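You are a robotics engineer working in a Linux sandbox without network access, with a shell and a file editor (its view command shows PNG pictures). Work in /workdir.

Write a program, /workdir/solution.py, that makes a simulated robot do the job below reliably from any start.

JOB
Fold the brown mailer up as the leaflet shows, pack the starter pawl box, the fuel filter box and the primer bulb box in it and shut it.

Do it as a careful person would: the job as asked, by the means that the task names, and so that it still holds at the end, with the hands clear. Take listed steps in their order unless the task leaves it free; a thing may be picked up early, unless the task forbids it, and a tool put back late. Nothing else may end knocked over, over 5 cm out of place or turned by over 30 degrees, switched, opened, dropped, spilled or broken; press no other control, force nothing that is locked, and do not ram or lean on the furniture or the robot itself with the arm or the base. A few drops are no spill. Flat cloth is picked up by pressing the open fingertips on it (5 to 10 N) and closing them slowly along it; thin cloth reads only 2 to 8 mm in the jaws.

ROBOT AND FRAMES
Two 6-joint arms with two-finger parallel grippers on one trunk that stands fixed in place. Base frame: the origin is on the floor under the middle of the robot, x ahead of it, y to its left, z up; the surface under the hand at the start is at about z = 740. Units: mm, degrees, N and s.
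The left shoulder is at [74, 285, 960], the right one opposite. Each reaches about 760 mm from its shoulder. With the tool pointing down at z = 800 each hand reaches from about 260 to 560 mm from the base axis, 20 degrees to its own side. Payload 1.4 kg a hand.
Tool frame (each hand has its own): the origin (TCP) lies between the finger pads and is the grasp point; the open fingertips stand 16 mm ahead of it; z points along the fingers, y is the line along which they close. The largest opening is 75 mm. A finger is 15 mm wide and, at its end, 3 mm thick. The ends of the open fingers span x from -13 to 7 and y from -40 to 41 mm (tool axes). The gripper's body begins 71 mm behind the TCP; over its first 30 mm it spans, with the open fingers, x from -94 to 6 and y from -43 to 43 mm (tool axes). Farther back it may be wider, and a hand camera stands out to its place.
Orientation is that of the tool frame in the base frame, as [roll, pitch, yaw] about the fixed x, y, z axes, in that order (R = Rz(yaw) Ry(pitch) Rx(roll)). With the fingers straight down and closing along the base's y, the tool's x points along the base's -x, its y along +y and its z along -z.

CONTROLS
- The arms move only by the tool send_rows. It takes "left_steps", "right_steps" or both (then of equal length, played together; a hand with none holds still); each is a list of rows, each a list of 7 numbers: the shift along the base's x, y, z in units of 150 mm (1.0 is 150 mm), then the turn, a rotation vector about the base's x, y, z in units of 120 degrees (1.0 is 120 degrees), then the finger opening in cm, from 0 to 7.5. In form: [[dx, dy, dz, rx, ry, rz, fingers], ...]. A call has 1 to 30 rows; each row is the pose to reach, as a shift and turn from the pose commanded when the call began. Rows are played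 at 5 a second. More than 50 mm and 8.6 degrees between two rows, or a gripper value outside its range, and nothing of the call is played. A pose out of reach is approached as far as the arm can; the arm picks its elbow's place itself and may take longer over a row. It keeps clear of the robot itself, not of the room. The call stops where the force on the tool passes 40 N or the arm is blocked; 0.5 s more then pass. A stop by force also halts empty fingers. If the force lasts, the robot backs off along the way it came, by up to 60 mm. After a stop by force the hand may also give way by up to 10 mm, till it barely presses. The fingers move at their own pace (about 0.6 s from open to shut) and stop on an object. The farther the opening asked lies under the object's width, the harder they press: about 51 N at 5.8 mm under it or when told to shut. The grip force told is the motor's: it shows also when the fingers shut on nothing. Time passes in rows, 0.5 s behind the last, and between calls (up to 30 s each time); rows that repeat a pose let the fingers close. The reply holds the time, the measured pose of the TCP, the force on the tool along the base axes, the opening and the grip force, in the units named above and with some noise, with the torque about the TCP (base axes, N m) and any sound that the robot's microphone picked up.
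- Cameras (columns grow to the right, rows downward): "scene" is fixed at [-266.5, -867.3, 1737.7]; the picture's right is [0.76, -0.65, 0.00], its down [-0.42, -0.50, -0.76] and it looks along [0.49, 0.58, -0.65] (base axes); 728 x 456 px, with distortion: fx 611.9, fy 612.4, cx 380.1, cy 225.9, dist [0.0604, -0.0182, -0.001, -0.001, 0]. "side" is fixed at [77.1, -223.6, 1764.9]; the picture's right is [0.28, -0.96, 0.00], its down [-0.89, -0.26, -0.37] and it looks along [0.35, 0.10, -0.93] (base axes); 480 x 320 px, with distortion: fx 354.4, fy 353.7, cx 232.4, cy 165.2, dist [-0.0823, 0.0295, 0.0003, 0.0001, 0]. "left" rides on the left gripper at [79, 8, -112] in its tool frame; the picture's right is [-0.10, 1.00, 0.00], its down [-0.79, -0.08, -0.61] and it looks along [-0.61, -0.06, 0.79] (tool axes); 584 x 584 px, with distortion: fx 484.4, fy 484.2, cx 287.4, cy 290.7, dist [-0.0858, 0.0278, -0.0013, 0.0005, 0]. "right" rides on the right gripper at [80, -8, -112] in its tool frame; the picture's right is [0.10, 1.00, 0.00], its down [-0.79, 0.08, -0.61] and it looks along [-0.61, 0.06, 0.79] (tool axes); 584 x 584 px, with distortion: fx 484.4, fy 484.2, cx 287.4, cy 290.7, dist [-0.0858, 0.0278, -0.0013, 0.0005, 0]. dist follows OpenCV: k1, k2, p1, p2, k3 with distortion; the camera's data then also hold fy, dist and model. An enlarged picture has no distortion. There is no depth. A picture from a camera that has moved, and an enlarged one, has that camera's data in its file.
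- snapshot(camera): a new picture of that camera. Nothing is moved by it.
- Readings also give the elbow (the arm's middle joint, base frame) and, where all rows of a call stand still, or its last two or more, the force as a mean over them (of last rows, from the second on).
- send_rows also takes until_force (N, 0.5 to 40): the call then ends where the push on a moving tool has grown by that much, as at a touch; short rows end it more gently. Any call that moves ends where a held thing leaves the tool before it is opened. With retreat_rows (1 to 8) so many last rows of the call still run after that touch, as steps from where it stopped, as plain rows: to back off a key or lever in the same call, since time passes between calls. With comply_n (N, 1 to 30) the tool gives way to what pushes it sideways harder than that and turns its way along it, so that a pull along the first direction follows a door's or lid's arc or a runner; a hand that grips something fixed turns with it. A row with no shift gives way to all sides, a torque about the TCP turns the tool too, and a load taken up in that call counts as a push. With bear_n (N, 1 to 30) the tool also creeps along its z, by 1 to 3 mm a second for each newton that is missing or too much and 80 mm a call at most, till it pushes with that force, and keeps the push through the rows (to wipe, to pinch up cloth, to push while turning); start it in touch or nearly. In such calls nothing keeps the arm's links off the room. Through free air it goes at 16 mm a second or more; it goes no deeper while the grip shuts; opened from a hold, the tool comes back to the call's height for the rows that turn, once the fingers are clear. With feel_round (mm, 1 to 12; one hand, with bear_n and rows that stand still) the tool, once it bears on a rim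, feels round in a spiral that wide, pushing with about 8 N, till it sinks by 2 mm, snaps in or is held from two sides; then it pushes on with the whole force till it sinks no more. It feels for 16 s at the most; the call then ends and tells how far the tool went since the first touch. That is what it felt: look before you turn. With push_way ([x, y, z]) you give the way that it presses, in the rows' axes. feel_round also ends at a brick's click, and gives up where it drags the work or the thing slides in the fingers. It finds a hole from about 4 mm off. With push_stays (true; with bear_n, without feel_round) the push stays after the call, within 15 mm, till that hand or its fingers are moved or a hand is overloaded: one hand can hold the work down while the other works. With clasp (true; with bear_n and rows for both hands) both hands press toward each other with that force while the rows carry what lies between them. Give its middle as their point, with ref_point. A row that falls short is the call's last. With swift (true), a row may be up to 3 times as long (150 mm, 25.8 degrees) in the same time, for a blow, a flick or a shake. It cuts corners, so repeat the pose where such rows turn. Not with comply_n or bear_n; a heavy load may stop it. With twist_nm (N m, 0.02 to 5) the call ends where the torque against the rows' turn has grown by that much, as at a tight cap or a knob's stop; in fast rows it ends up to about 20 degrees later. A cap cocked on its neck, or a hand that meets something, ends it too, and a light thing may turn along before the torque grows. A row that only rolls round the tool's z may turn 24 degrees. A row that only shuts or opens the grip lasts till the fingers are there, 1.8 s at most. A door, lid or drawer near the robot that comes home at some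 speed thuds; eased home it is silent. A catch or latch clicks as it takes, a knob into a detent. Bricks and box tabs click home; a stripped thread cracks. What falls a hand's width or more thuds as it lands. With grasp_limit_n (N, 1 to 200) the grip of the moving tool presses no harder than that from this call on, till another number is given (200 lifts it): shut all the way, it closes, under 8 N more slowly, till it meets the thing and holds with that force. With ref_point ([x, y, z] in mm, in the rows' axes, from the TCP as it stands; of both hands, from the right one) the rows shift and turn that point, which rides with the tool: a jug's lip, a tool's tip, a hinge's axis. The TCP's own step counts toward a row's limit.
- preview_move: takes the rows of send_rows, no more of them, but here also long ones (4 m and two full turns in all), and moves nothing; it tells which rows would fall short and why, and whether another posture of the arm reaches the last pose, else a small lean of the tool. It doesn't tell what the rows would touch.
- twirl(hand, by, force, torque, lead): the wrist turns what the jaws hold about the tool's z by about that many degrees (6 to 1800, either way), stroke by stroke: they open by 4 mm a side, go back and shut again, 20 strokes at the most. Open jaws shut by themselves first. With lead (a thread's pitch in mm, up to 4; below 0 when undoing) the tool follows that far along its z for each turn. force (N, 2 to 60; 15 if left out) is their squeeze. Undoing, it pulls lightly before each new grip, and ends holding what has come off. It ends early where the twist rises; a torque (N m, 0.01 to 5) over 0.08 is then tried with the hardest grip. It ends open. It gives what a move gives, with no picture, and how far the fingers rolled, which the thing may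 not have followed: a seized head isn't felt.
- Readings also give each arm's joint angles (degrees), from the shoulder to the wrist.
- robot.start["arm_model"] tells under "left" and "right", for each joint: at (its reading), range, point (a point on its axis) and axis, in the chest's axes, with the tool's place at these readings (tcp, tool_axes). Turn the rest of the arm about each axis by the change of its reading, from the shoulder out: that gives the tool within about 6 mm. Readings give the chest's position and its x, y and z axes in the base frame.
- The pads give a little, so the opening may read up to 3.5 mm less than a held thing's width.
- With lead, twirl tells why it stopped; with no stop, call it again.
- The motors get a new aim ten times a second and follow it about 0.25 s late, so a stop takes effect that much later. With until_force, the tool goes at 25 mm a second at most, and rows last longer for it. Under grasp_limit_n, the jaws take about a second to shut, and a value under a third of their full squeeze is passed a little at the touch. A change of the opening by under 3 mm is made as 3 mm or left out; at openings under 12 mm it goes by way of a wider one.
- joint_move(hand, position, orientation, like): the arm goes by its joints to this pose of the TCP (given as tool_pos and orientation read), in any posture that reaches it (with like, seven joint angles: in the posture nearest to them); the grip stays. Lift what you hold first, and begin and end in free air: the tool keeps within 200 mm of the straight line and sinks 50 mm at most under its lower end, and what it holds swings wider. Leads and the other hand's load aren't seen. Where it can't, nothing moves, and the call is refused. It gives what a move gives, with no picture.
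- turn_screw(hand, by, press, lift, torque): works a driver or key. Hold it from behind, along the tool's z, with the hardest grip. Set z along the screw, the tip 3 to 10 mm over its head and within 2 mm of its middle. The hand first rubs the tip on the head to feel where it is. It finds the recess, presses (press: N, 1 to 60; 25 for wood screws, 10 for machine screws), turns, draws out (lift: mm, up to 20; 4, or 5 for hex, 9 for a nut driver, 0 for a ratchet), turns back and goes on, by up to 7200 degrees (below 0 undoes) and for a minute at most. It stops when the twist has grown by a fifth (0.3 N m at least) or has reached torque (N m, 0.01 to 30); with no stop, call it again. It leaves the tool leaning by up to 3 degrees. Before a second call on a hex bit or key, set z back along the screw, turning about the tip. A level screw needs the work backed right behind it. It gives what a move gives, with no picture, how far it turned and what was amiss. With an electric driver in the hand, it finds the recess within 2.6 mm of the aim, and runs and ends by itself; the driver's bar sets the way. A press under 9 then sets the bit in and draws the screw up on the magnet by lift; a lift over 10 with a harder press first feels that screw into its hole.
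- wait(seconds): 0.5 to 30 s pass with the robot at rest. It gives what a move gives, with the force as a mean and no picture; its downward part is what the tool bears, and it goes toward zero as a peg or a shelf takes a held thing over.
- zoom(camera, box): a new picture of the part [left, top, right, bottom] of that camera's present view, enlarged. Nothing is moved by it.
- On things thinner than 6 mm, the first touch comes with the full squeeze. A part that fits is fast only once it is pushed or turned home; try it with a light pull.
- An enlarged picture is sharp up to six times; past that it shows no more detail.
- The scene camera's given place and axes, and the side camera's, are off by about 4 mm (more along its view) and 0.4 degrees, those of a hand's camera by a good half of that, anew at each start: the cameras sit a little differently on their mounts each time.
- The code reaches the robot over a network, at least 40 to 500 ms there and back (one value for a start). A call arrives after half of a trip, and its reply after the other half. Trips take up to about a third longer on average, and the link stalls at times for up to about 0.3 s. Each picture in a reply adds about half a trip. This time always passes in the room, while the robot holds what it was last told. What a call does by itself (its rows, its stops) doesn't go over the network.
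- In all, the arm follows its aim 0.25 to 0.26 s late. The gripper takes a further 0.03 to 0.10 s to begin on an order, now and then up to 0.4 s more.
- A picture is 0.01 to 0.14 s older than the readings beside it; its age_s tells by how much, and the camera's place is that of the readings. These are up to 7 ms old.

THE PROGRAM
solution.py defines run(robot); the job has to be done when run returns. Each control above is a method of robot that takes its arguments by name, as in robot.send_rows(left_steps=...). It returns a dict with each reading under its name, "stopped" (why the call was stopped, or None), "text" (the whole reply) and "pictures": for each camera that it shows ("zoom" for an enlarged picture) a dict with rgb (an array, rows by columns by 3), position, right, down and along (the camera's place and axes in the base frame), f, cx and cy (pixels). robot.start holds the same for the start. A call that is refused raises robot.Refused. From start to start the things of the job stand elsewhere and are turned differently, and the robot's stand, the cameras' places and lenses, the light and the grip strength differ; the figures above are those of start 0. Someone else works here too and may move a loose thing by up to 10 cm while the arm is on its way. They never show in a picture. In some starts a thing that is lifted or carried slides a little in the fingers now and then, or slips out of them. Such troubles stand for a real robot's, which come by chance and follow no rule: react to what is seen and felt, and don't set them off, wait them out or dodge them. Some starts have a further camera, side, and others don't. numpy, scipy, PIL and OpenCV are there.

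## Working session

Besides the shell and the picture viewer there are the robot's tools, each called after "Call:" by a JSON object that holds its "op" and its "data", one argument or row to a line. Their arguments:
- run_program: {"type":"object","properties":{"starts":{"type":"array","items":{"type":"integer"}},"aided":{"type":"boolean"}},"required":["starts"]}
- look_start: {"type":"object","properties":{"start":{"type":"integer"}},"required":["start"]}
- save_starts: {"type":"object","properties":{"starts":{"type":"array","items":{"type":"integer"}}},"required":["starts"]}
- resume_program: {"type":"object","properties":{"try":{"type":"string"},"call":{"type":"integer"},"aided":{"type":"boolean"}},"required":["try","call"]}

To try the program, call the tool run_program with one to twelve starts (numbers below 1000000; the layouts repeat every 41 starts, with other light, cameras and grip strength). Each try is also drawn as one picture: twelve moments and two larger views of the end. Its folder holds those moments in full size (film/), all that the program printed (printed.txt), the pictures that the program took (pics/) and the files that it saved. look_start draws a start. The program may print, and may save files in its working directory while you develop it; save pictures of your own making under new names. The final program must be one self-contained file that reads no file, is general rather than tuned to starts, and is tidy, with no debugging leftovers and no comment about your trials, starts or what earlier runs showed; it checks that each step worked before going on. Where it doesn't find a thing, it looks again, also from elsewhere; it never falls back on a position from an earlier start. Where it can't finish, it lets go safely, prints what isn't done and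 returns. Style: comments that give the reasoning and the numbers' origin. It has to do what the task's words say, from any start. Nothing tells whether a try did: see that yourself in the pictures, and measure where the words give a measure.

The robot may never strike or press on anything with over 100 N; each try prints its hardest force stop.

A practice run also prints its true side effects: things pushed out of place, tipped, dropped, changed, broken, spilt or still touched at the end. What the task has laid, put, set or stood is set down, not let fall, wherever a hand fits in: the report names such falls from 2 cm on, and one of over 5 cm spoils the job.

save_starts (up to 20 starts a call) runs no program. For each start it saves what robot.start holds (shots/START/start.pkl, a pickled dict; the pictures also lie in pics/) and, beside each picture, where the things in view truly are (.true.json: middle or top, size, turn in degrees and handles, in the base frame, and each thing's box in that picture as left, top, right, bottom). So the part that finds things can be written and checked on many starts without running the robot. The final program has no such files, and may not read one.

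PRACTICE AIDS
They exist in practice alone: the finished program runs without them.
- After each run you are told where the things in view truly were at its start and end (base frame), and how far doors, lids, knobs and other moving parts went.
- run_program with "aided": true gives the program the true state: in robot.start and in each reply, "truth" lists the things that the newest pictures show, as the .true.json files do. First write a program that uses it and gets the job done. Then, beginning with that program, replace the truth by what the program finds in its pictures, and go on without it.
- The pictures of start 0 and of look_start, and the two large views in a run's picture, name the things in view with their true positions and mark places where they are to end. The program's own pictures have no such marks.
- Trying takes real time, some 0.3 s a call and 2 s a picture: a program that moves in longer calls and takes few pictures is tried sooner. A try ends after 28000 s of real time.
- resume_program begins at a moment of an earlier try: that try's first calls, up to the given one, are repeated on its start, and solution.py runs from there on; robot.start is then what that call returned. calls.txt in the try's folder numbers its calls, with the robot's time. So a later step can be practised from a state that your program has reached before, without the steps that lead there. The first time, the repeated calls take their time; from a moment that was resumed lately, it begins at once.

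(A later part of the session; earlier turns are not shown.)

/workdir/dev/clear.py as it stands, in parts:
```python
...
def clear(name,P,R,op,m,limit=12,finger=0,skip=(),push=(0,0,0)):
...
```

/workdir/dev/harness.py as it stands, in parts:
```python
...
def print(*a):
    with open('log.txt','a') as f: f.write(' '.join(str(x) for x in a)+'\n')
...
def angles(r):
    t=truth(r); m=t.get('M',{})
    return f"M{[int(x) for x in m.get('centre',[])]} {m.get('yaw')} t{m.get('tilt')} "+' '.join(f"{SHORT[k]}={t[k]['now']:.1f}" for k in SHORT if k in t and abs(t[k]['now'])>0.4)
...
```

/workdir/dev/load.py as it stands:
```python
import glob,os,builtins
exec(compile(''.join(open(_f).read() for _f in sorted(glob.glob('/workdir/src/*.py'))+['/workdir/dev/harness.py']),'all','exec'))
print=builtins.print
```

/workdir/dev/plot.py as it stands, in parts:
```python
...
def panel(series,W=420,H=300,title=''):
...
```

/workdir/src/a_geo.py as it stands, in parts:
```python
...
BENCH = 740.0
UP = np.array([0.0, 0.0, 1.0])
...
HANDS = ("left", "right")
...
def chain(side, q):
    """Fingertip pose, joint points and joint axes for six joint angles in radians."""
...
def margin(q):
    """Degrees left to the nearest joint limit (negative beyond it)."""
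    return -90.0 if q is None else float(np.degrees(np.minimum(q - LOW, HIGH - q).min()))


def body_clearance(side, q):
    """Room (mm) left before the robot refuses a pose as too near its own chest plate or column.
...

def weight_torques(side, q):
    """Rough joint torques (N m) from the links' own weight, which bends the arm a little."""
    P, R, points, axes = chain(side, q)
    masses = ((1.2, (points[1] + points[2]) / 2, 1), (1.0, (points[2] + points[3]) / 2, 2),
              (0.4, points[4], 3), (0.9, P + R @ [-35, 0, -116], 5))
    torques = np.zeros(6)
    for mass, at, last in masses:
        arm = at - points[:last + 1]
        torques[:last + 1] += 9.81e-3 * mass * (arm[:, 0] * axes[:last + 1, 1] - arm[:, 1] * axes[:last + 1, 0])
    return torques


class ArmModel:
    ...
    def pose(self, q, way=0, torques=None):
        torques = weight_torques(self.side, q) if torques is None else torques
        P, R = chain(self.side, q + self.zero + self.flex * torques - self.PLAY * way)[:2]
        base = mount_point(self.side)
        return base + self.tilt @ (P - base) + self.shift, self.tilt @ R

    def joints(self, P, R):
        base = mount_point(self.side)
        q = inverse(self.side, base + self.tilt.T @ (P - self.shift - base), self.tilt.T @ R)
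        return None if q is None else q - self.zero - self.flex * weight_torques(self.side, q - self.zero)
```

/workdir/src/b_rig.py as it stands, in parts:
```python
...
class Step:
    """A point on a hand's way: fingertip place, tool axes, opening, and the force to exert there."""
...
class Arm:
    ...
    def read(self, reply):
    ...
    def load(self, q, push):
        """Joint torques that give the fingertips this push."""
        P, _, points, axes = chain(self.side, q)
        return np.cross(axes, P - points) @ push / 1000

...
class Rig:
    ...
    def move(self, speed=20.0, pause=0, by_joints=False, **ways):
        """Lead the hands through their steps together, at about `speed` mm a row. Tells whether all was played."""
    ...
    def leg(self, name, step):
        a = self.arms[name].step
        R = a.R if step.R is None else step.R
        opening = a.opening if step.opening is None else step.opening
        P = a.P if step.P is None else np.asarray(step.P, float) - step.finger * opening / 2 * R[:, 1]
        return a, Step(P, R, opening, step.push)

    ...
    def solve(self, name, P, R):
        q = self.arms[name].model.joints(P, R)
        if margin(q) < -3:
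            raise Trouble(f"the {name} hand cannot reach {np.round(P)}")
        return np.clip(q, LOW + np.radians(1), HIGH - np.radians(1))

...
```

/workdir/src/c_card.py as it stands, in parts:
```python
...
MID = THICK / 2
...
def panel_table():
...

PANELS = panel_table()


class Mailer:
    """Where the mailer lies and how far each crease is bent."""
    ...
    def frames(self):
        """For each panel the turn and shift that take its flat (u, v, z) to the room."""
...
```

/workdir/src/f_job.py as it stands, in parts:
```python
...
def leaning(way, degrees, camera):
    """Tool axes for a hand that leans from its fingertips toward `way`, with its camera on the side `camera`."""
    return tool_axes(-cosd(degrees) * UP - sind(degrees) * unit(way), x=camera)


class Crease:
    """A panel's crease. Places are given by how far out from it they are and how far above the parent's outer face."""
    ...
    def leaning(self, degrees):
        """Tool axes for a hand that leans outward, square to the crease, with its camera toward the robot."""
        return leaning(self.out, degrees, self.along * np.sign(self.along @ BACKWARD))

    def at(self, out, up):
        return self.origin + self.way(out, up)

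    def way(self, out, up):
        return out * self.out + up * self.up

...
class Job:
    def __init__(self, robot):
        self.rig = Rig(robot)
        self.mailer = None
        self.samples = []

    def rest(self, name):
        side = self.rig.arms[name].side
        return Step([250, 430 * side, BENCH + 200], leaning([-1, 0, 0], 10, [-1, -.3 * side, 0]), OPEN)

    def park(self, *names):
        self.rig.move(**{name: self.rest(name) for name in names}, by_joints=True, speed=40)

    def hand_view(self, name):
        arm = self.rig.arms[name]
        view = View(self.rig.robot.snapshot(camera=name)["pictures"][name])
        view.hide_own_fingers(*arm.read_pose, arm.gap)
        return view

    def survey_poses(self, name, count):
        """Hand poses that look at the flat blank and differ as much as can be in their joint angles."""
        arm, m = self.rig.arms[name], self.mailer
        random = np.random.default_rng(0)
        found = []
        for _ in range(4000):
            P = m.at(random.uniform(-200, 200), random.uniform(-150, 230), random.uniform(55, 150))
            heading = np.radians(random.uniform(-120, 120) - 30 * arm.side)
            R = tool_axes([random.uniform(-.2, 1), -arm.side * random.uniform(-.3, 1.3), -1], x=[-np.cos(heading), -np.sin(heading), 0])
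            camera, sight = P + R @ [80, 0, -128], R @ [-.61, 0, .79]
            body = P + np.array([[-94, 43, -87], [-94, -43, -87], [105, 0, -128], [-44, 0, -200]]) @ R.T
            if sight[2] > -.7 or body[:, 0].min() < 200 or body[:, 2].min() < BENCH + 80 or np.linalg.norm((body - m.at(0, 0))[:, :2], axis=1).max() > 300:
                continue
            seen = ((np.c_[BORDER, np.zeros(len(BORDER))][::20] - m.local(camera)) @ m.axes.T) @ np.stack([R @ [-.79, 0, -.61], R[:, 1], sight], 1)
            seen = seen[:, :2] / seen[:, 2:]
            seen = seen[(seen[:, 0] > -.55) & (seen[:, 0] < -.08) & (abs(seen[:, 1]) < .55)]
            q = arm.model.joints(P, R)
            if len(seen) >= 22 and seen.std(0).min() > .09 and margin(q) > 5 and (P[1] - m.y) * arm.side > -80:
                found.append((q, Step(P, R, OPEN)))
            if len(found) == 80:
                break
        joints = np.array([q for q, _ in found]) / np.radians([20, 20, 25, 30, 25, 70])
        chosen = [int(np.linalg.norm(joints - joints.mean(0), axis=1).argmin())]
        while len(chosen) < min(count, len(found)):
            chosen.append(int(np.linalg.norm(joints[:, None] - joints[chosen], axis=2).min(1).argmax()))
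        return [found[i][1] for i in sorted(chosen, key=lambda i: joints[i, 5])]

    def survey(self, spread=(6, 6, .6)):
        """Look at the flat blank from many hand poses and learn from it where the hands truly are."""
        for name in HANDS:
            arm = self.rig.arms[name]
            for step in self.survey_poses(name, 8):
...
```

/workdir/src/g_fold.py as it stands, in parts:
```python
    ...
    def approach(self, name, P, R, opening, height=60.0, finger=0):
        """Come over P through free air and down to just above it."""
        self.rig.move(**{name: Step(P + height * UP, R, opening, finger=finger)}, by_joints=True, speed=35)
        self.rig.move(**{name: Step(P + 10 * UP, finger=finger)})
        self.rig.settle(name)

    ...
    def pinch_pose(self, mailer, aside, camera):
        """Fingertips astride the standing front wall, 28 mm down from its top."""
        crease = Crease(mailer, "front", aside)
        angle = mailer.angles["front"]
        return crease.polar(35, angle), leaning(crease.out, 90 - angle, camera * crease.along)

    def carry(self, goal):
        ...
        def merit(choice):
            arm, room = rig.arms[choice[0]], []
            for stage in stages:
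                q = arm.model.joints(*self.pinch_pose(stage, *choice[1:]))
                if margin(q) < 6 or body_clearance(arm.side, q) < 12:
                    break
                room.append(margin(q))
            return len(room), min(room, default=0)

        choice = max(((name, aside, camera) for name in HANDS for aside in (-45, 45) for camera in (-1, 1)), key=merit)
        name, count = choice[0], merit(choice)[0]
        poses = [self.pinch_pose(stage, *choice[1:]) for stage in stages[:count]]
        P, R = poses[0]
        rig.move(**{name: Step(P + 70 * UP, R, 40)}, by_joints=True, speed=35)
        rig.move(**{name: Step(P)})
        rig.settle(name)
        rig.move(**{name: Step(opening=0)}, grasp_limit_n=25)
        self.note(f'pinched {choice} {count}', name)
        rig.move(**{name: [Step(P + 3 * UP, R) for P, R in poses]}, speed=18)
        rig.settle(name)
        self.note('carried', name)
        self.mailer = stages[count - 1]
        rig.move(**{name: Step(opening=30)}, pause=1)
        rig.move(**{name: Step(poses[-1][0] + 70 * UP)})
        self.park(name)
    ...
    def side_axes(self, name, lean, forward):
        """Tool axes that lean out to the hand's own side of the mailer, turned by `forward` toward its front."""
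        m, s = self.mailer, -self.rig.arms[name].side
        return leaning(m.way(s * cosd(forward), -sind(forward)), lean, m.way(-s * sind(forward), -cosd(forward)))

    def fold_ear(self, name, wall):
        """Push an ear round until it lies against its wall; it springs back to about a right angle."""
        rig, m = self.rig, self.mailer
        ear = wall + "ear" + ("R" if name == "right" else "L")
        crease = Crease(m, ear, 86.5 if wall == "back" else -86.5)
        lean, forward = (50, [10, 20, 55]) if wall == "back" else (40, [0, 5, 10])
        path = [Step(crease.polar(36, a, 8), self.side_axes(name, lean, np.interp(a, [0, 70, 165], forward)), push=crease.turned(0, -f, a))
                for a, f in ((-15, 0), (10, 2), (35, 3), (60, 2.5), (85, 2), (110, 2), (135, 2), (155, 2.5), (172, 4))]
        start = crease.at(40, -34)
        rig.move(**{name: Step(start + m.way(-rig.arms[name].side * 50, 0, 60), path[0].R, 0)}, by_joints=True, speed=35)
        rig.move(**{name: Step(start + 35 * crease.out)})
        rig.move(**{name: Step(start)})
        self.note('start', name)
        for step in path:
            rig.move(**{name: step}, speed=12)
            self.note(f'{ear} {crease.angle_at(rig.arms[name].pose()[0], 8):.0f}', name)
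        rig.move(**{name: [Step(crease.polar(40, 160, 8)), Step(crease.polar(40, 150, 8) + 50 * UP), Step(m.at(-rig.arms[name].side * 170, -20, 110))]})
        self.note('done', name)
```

View /tmp/m.png

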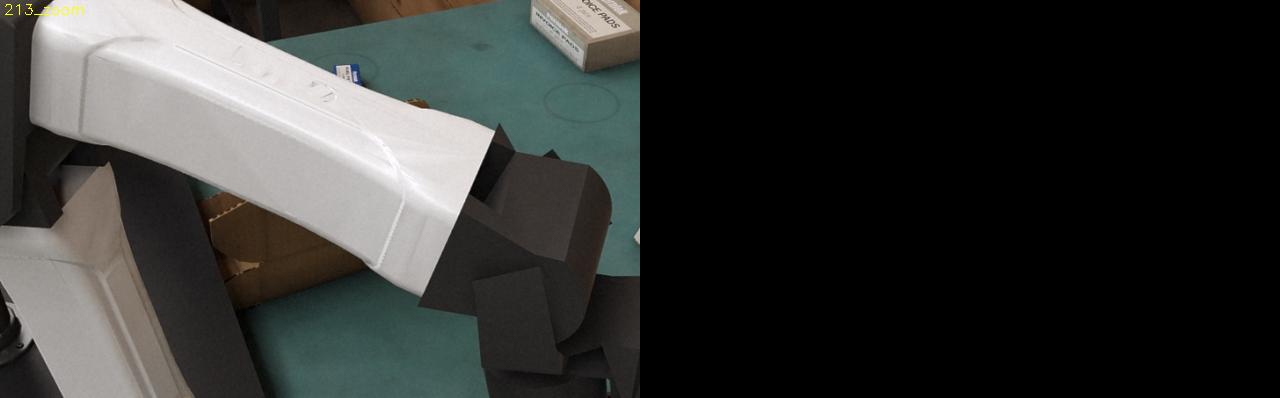

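```bash
cd /workdir; python3 - <<'E'
s=open('src/a_geo.py').read()
s=s.replace('''def weight_torques(side, q):''','''# Balls (x, y, z, radius in the fingertips' frame) that cover a finger and the rest of the hand, measured in pictures.
FINGER_BALLS = np.array([(0, 2, -5, 6), (-8, 4, -22, 13), (-9, 9, -42, 16), (-34, 9, -50, 14), (-8, 13, -66, 16),
                         (-45, 13, -68, 16), (-80, 13, -73, 17)], float)
HAND_BALLS = np.array([(x, y, -87, 18) for x in (-9, -44, -79) for y in (-27, 27)] + [
    (-44, 0, -125, 31), (-44, 0, -160, 31), (-82, 0, -110, 19), (20, 2, -135, 7), (50, 5, -135, 7), (86, 8, -137, 19)], float)


def arm_balls(side, q, opening):
    """Centres and radii of balls that cover the hand, the wrist with its motor and the forearm."""
    P, R, points, axes = chain(side, q)
    finger = FINGER_BALLS + [0, opening / 2, 0, 0]
    balls = np.vstack([finger, finger * [1, -1, 1, 1], HAND_BALLS * [1, side, 1, 1]])
    wrist = points[4] + np.outer([0, 38, 74], axes[4])
    forearm = np.linspace(points[3], points[2], 6)
    return np.vstack([P + balls[:, :3] @ R.T, wrist, forearm]), np.r_[balls[:, 3], 36, 35, 35, 50, [42] * 5]


def weight_torques(side, q):''')
open('src/a_geo.py','w').write(s)
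s=open('src/c_card.py').read()
s=s.replace('''PANELS = panel_table()
''','''def panel_points(outline, spacing):
    """Points along a panel's border and all over it, on its middle plane."""
    outline = np.array(outline, np.float32)
    border = [np.linspace(a, b, int(np.linalg.norm(b - a) / spacing) + 2) for a, b in zip(outline, np.roll(outline, -1, 0))]
    grid = np.mgrid[-235:235:spacing, -120:290:spacing].reshape(2, -1).T
    points = np.vstack(border + [p for p in grid if cv2.pointPolygonTest(outline, tuple(map(float, p)), False) > 0])
    return np.c_[points, np.full(len(points), MID)]


PANELS = panel_table()
PANEL_POINTS = {name: panel_points(panel[3], 8) for name, panel in PANELS.items()}
''')
s+='''
    def points(self):
        return np.vstack([PANEL_POINTS[name] @ R.T + shift for name, (R, shift) in self.frames().items()])
'''
open('src/c_card.py','w').write(s)
s=open('src/f_job.py').read()
s=s.replace('''    def park(self, *names):
        self.rig.move(**{name: self.rest(name) for name in names}, by_joints=True, speed=40)
''','''    def park(self, *names):
        for name in names:
            self.travel(name, self.rest(name))

    def room(self, name, opening):
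        """A function that tells how much room (mm) the arm has at given joint angles."""
        arm, other = self.rig.arms[name], self.rig.arms["left" if name == "right" else "right"]
        things = cKDTree(np.vstack([self.mailer.points()] + [box.points() for box in self.boxes.values()]))
        others, sizes = map(np.concatenate, zip(*(arm_balls(other.side, q, other.gap) for q in (other.q, other.aim))))

        def room(q):
            centres, radii = arm_balls(arm.side, q + arm.model.zero, opening)
            centres = centres + arm.model.pose(q)[0] - chain(arm.side, q + arm.model.zero)[0]
            apart = np.linalg.norm(centres[:, None] - others, axis=2) - sizes - 15
            free = np.minimum(np.minimum(things.query(centres)[0], centres[:, 2] - BENCH), apart.min(1))
            return min((free - radii).min(), body_clearance(arm.side, q) + 5)
        return room

    def travel(self, name, step):
        """Go through free air to `step`, by the shortest of a few routes that keeps clear of everything known."""
        arm = self.rig.arms[name]
        ends = self.rig.leg(name, step)
        room = self.room(name, max(end.opening for end in ends))
        first, last = (self.rig.solve(name, end.P, end.R) for end in ends)

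        def detours(end):
            steps = [Step(end.P + shift, end.R, end.opening) for up in (0, 45, 100, 170)
                     for shift in ([0, 0, up], [-60, 0, up], [0, 90 * arm.side, up], [-90, 120 * arm.side, up])]
            return [(s, q) for s in steps for q in [arm.model.joints(s.P, s.R)] if margin(q) > 0]

        def least(a, b, enough=20.0):
            """The least room on a leg; near the route's ends no more is asked than they have themselves."""
            count = int(np.degrees(abs(b - a).max()) / 4) + 2
            return min(min(room(q), enough) - min(enough, *(r + 1.5 * np.degrees(abs(q - end).max()) for r, end in tight))
                       for q in np.linspace(a, b, count))

        tight = [(room(q), q) for q in (first, last)]
        starts, goals = ([(s, q, least(q, end)) for s, q in detours(e)] for e, end in zip(ends, (first, last)))
        routes = sorted(((a, b) for a in starts for b in goals), key=lambda r: np.abs(np.diff([first, r[0][1], r[1][1], last], axis=0)).max(1).sum()
                        + 1e-4 * np.linalg.norm([r[0][0].P - ends[0].P, r[1][0].P - ends[1].P]))
        best = -np.inf, [ends[1]]
        for a, b in routes:
            score = min(a[2], b[2])
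            if score > best[0]:
                score = min(score, least(a[1], b[1]))
                best = max(best, (score, [s for s, end in zip((a[0], b[0]), ends) if any(s.P != end.P)] + [ends[1]]), key=lambda r: r[0])
            if best[0] > -2:
                break
        self.log('travel', name, best[0], len(best[1]), [r for r, q in tight])
        self.rig.move(**{name: best[1]}, by_joints=True, speed=40)
''').replace("        self.samples = []\n","        self.samples, self.boxes = [], {}\n")
open('src/f_job.py','w').write(s)
s=open('src/g_fold.py').read()
s=s.replace("self.rig.move(**{name: Step(P + height * UP, R, opening, finger=finger)}, by_joints=True, speed=35)","self.travel(name, Step(P + height * UP, R, opening, finger=finger))")
s=s.replace("rig.move(**{name: Step(P + 70 * UP, R, 40)}, by_joints=True, speed=35)","self.travel(name, Step(P + 50 * UP, R, 40))")
s=s.replace("rig.move(**{name: Step(start + m.way(-rig.arms[name].side * 50, 0, 60), path[0].R, 0)}, by_joints=True, speed=35)\n        rig.move(**{name: Step(start + 35 * crease.out)})","self.travel(name, Step(start + 45 * crease.out, path[0].R, 0))")
s=s.replace("if margin(q) < 6 or body_clearance(arm.side, q) < 12:","if margin(q) < 6 or body_clearance(arm.side, q) < 12 or (stage.at(0, -1) - stage.at(0, 0))[1] * arm.side < -.75:")
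s=s.replace("rig.move(**{name: Step(opening=0)}, grasp_limit_n=25)","rig.move(**{name: Step(opening=0)}, grasp_limit_n=25, pause=4)")
open('src/g_fold.py','w').write(s)
open('dev/harness.py','a').write("Job.log=lambda j,*a: print(*[np.round(x,1) if isinstance(x,(float,list,np.ndarray)) else x for x in a])\n")
E
cat > /tmp/t.py <<'E'
exec(open('/workdir/dev/clear.py').read())
import time
class R0:
    start=pickle.load(open('/workdir/shots/2/start.pkl','rb'))
j=Job(R0); j.mailer=Mailer(400,0,-90,dict(front=80,back=80)); g=j.rig
def mv(**k):
    for n in HANDS:
        if n in k:
            a=g.arms[n]; a.step=k[n][-1]; a.q=a.aim=a.model.joints(a.step.P,a.step.R); print([s.P.round() for s in k[n]])
g.move=mv
for n in HANDS: mv(**{n:[j.rest(n)]})
m=j.mailer
t=time.time(); j.travel('left',Step(m.at(-52,-22,100),leaning(m.way(0,-1),17,m.way(0,-1)),4)); print(time.time()-t)
c=Crease(m,'backearR',86.5)
t=time.time(); j.travel('right',Step(c.at(85,-34),j.side_axes('right',50,10),0)); print(time.time()-t)
j.park('left','right')
j.mailer=Mailer(400,0,180,dict(front=80,back=80)); P,R=j.pinch_pose(j.mailer,45,1)
t=time.time(); j.travel('right',Step(P+50*UP,R,40)); print(time.time()-t)
E
python3 /tmp/t.py
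```

```text
[array([250., 430., 940.])]
[array([ 250., -430.,  940.])]
travel left -1.7 1 [122.3  38.8]
[array([378.,  52., 840.])]
0.1010129451751709
travel right 0.0 1 [122.3  -8.3]
[array([ 497., -180.,  765.])]
0.1032252311706543
travel left -1.7 1 [ 38.8 122.3]
[array([250., 430., 940.])]
travel right 0.0 1 [ -8.3 122.3]
[array([ 250., -430.,  940.])]Traceback (most recent call last):
  File "/tmp/t.py", line 18, in <module>
    t=time.time(); j.travel('right',Step(P+50*UP,R,40)); print(time.time()-t)
                   ~~~~~~~~^^^^^^^^^^^^^^^^^^^^^^^^^^^^
  File "all", line 771, in travel
  File "all", line 771, in <genexpr>
  File "all", line 332, in solve
Trouble: the right hand cannot reach [355.  63. 826.]
```

```bash
cd /workdir && ls && wc -l src/*.py dev/*.py dev/*.sh && cat dev/mk.sh && cat dev/harness.py && cat /tmp/e.py
```

```text
__pycache__
dev
pics
runs
shots
solution.py
src
start0
  190 src/a_geo.py
  211 src/b_rig.py
   85 src/c_card.py
  205 src/d_cam.py
  158 src/f_job.py
  141 src/g_fold.py
   29 dev/apex.py
   29 dev/cal1.py
   30 dev/cal2.py
   46 dev/cal3.py
   28 dev/cal4.py
   49 dev/clear.py
   29 dev/common.py
    7 dev/geo.py
   89 dev/harness.py
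   17 dev/kin.py
   23 dev/kp.py
   14 dev/kp2.py
   18 dev/lay.py
  116 dev/lib0.py
    3 dev/load.py
   23 dev/mont.py
   11 dev/plot.py
   79 dev/vis.py
    5 dev/mk.sh
    3 dev/show.sh
 1638 total
#!/bin/bash
# mk.sh [run-prefix tag]
cd /workdir; cat src/*.py dev/harness.py /tmp/e.py > solution.py
if [ -n "$1" ]; then d=$(ls -d runs/$1* | head -1); echo "STATE='''$(cat $d/state_$2.txt)'''" >> solution.py; grep "CHECKPOINT $2 " $d/log.txt; tail -1 $d/calls.txt; fi
python3 -m py_compile solution.py


# ======== development harness
import pickle, base64, zlib, time
np.set_printoptions(precision=1, suppress=True, linewidth=200)
def print(*a):
    with open('log.txt','a') as f: f.write(' '.join(str(x) for x in a)+'\n')
def truth(r): return {t['name'].replace('brown mailer ','').replace('brown mailer','M'):t for t in r.get('truth',[])}
SHORT={'front wall':'F','back wall':'B','lid':'L','tuck flap':'T','right outer wall':'RO','right wall top':'RT','right inner wall':'RI','left outer wall':'LO','left wall top':'LT','left inner wall':'LI','right front ear':'RFe','right back ear':'RBe','left front ear':'LFe','left back ear':'LBe','right lid wing':'Rw','left lid wing':'Lw'}
def angles(r):
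    t=truth(r); m=t.get('M',{})
    return f"M{[int(x) for x in m.get('centre',[])]} {m.get('yaw')} t{m.get('tilt')} "+' '.join(f"{SHORT[k]}={t[k]['now']:.1f}" for k in SHORT if k in t and abs(t[k]['now'])>0.4)
class Rec:
    def __init__(s,robot): s._r=robot; s.start=robot.start; s.Refused=robot.Refused; s.log=[('start',{},robot.start)]
    def __getattr__(s,n):
        if n.startswith('__'): raise AttributeError(n)
        def f(**k):
            r=getattr(s._r,n)(**k); s.log.append((n,k,r)); return r
        return f
    def save(s): pickle.dump(s.log,open('rec.pkl','wb'))
def true_mailer(r,old=None):
    t=truth(r); m=t['M']; M=Mailer(*m['centre'][:2],m['yaw'],old and old.angles)
    for k,n in NAMES.items():
        if k in t: M.angles[n]=t[k]['now']
    return M
NAMES={'front wall':'front','back wall':'back','lid':'lid','tuck flap':'tuck','right outer wall':'outerR','right wall top':'topR','right inner wall':'innerR','left outer wall':'outerL','left wall top':'topL','left inner wall':'innerL','right front ear':'frontearR','right back ear':'backearR','left front ear':'frontearL','left back ear':'backearL','right lid wing':'wingR','left lid wing':'wingL'}
def dump(job,tag):
    r=job.rig.robot; job.rig.robot=None; rep=job.rig.reply; job.rig.reply=None
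    def flat(o):
        if isinstance(o,(Rig,Arm,ArmModel,Step,Mailer,Sample,Job)): return {'__c':type(o).__name__,**{k:flat(v) for k,v in o.__dict__.items()}}
        if isinstance(o,dict): return {k:flat(v) for k,v in o.items()}
        if isinstance(o,list): return [flat(v) for v in o]
        return o
    open(f'state_{tag}.txt','w').write(base64.b85encode(zlib.compress(pickle.dumps(flat(job)))).decode())
    job.rig.robot=r; job.rig.reply=rep; print('CHECKPOINT',tag,'clock',rep['clock'],'calls',len(r.log)-1)
def restore(robot,text):
    def un(o):
        if isinstance(o,dict) and '__c' in o:
            x=object.__new__(globals()[o['__c']]); x.__dict__.update({k:un(v) for k,v in o.items() if k!='__c'}); return x
        if isinstance(o,dict): return {k:un(v) for k,v in o.items()}
        if isinstance(o,list): return [un(v) for v in o]
        return o
    job=un(pickle.loads(zlib.decompress(base64.b85decode(text)))); fresh=Job(robot)
    for k,v in fresh.__dict__.items(): job.__dict__.setdefault(k,v)
    for k,v in fresh.rig.__dict__.items(): job.rig.__dict__.setdefault(k,v)
    job.rig.robot=robot; job.rig.reply=robot.start; return job
def say(job,tag,*hands):
    g=job.rig; m=job.mailer
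    print(tag,*[f"{h[0]} {m.local(g.arms[h].pose()[0])} miss {g.miss(h)@m.axes} F{g.arms[h].push()@m.axes} o{g.arms[h].gap:.0f}" for h in hands],angles(g.reply),*g.heard); g.heard.clear()
def peek(job,X,half=70,cam='scene'):
    v=View(PICS[cam]); c=v.project(X); H,W=v.rgb.shape[:2]; hw=half*W/H; c=np.clip(c,[hw,half],[W-hw,H-half])
    return job.rig.robot.zoom(camera=cam,box=[int(c[0]-hw),int(c[1]-half),int(c[0]+hw),int(c[1]+half)])
Job.note=lambda j,tag,*h: say(j,tag,*h)
FING=np.array([(0,2,-5,5),(-6,4,-22,10),(-8,9,-45,14),(-32,10,-52,13),(-10,13,-70,16),(-45,13,-70,16),(-80,13,-76,14)],float)
BODY=np.array([(-10,30,-92,17),(-10,-30,-92,17),(-78,30,-92,17),(-78,-30,-92,17),(-44,25,-95,21),(-44,-25,-95,21),(-82,0,-112,16),(-44,0,-125,30),(-44,0,-160,30),(20,2,-138,6),(50,5,-138,6),(86,8,-137,16)],float)
def balls(side,q,op):
    P,R,pts,ax=chain(side,q)
    b=np.vstack([(FING+[0,op/2,0,0])*[1,s,1,1] for s in(1,-1)]+[BODY*[1,side,1,1]])
    return np.vstack([P+b[:,:3]@R.T,pts[4],pts[4]+68*ax[4],pts[3],(pts[3]+pts[4])/2]),np.r_[b[:,3],36,33,42,36]
def armgap(ql,ol,qr,orr,fingers=True):
    c1,r1=balls(1,ql,ol); c2,r2=balls(-1,qr,orr); D=np.linalg.norm(c1[:,None]-c2,axis=2)-r1[:,None]-r2
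    if not fingers: D[:14,:14]=999; D[[0,1,7,8]]=999; D[:,[0,1,7,8]]=999
    return D.min()
def posed(name,P,R,op,push=(0,0,0),finger=0):
    a=Arm(name); a.model=ArmModel(a.side,np.zeros(23)); q=inverse(a.side,np.asarray(P,float)-finger*op/2*R[:,1],R)
    return None if q is None else (q,q+a.load(q,np.asarray(push,float))*(1/STIFFNESS+ArmModel(1).flex),op)
def report(l,r):
    if l is None or r is None: return 'unreachable'
    return f"margin {margin(l[0]):.0f}/{margin(l[1]):.0f} {margin(r[0]):.0f}/{margin(r[1]):.0f} body {body_clearance(1,l[1]):.0f} {body_clearance(-1,r[1]):.0f} gap real {armgap(l[0],l[2],r[0],r[2]):.0f} cmd {armgap(l[1],l[2],r[1],r[2],False):.0f}"
def _lost(self,names): raise Trouble('STOP '+str(self.reply['stopped'])+str([l for l in self.reply['text'].split('\n') if 'reach' in l]))
Rig.lost_track=_lost
PICS={}
def run(robot):
    robot=Rec(robot)
    try:
        if 'STATE' in globals():
            j=restore(robot,STATE); PICS['scene']=robot.snapshot(camera='scene')['pictures']['scene']
        else: j=Job(robot); PICS['scene']=robot.start['pictures']['scene']
        experiment(robot,j,j.rig,j.mailer)
    except Exception:
        import traceback; print(traceback.format_exc()[-600:]); print(robot.log[-1][2]['text'][:400])
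    for n,k,r in robot.log:
        r.pop('pictures',None) if n not in('snapshot','zoom','start') else None
    robot.save()
def look(j,tag='',cam='side'):
    j.rig.robot.snapshot(camera=cam); j.rig.take(j.rig.robot.wait(seconds=.5)); j.mailer=true_mailer(j.rig.reply,j.mailer); say(j,tag)
def adopt(j):
    for n,a in j.rig.arms.items(): a.read(j.rig.reply)
Job.log=lambda j,*a: print(*[np.round(x,1) if isinstance(x,(float,list,np.ndarray)) else x for x in a])
def experiment(robot,j,g,m):
    g.take(robot.start)
    for n in HANDS: g.arms[n].opening=75.; s=j.rest(n); g.jump(n,s.P+[0,0,5],s.R)
    m.angles.update(front=84,back=78); look(j)
    for k in range(3):
        if j.carry(Mailer(405,0,-90)): break
    print(j.mailer.x,j.mailer.y,j.mailer.yaw); look(j,'A')
    peek(j,j.mailer.at(0,0,60),110)
    dump(j,'A')
    j.hold_floor('left'); say(j,'hold','left')
    j.fold_ear('right','back'); j.fold_ear('right','front'); j.park('right')
    look(j,'ears');peek(j,j.mailer.at(0,0,60),110)
    dump(j,'earsR')
```

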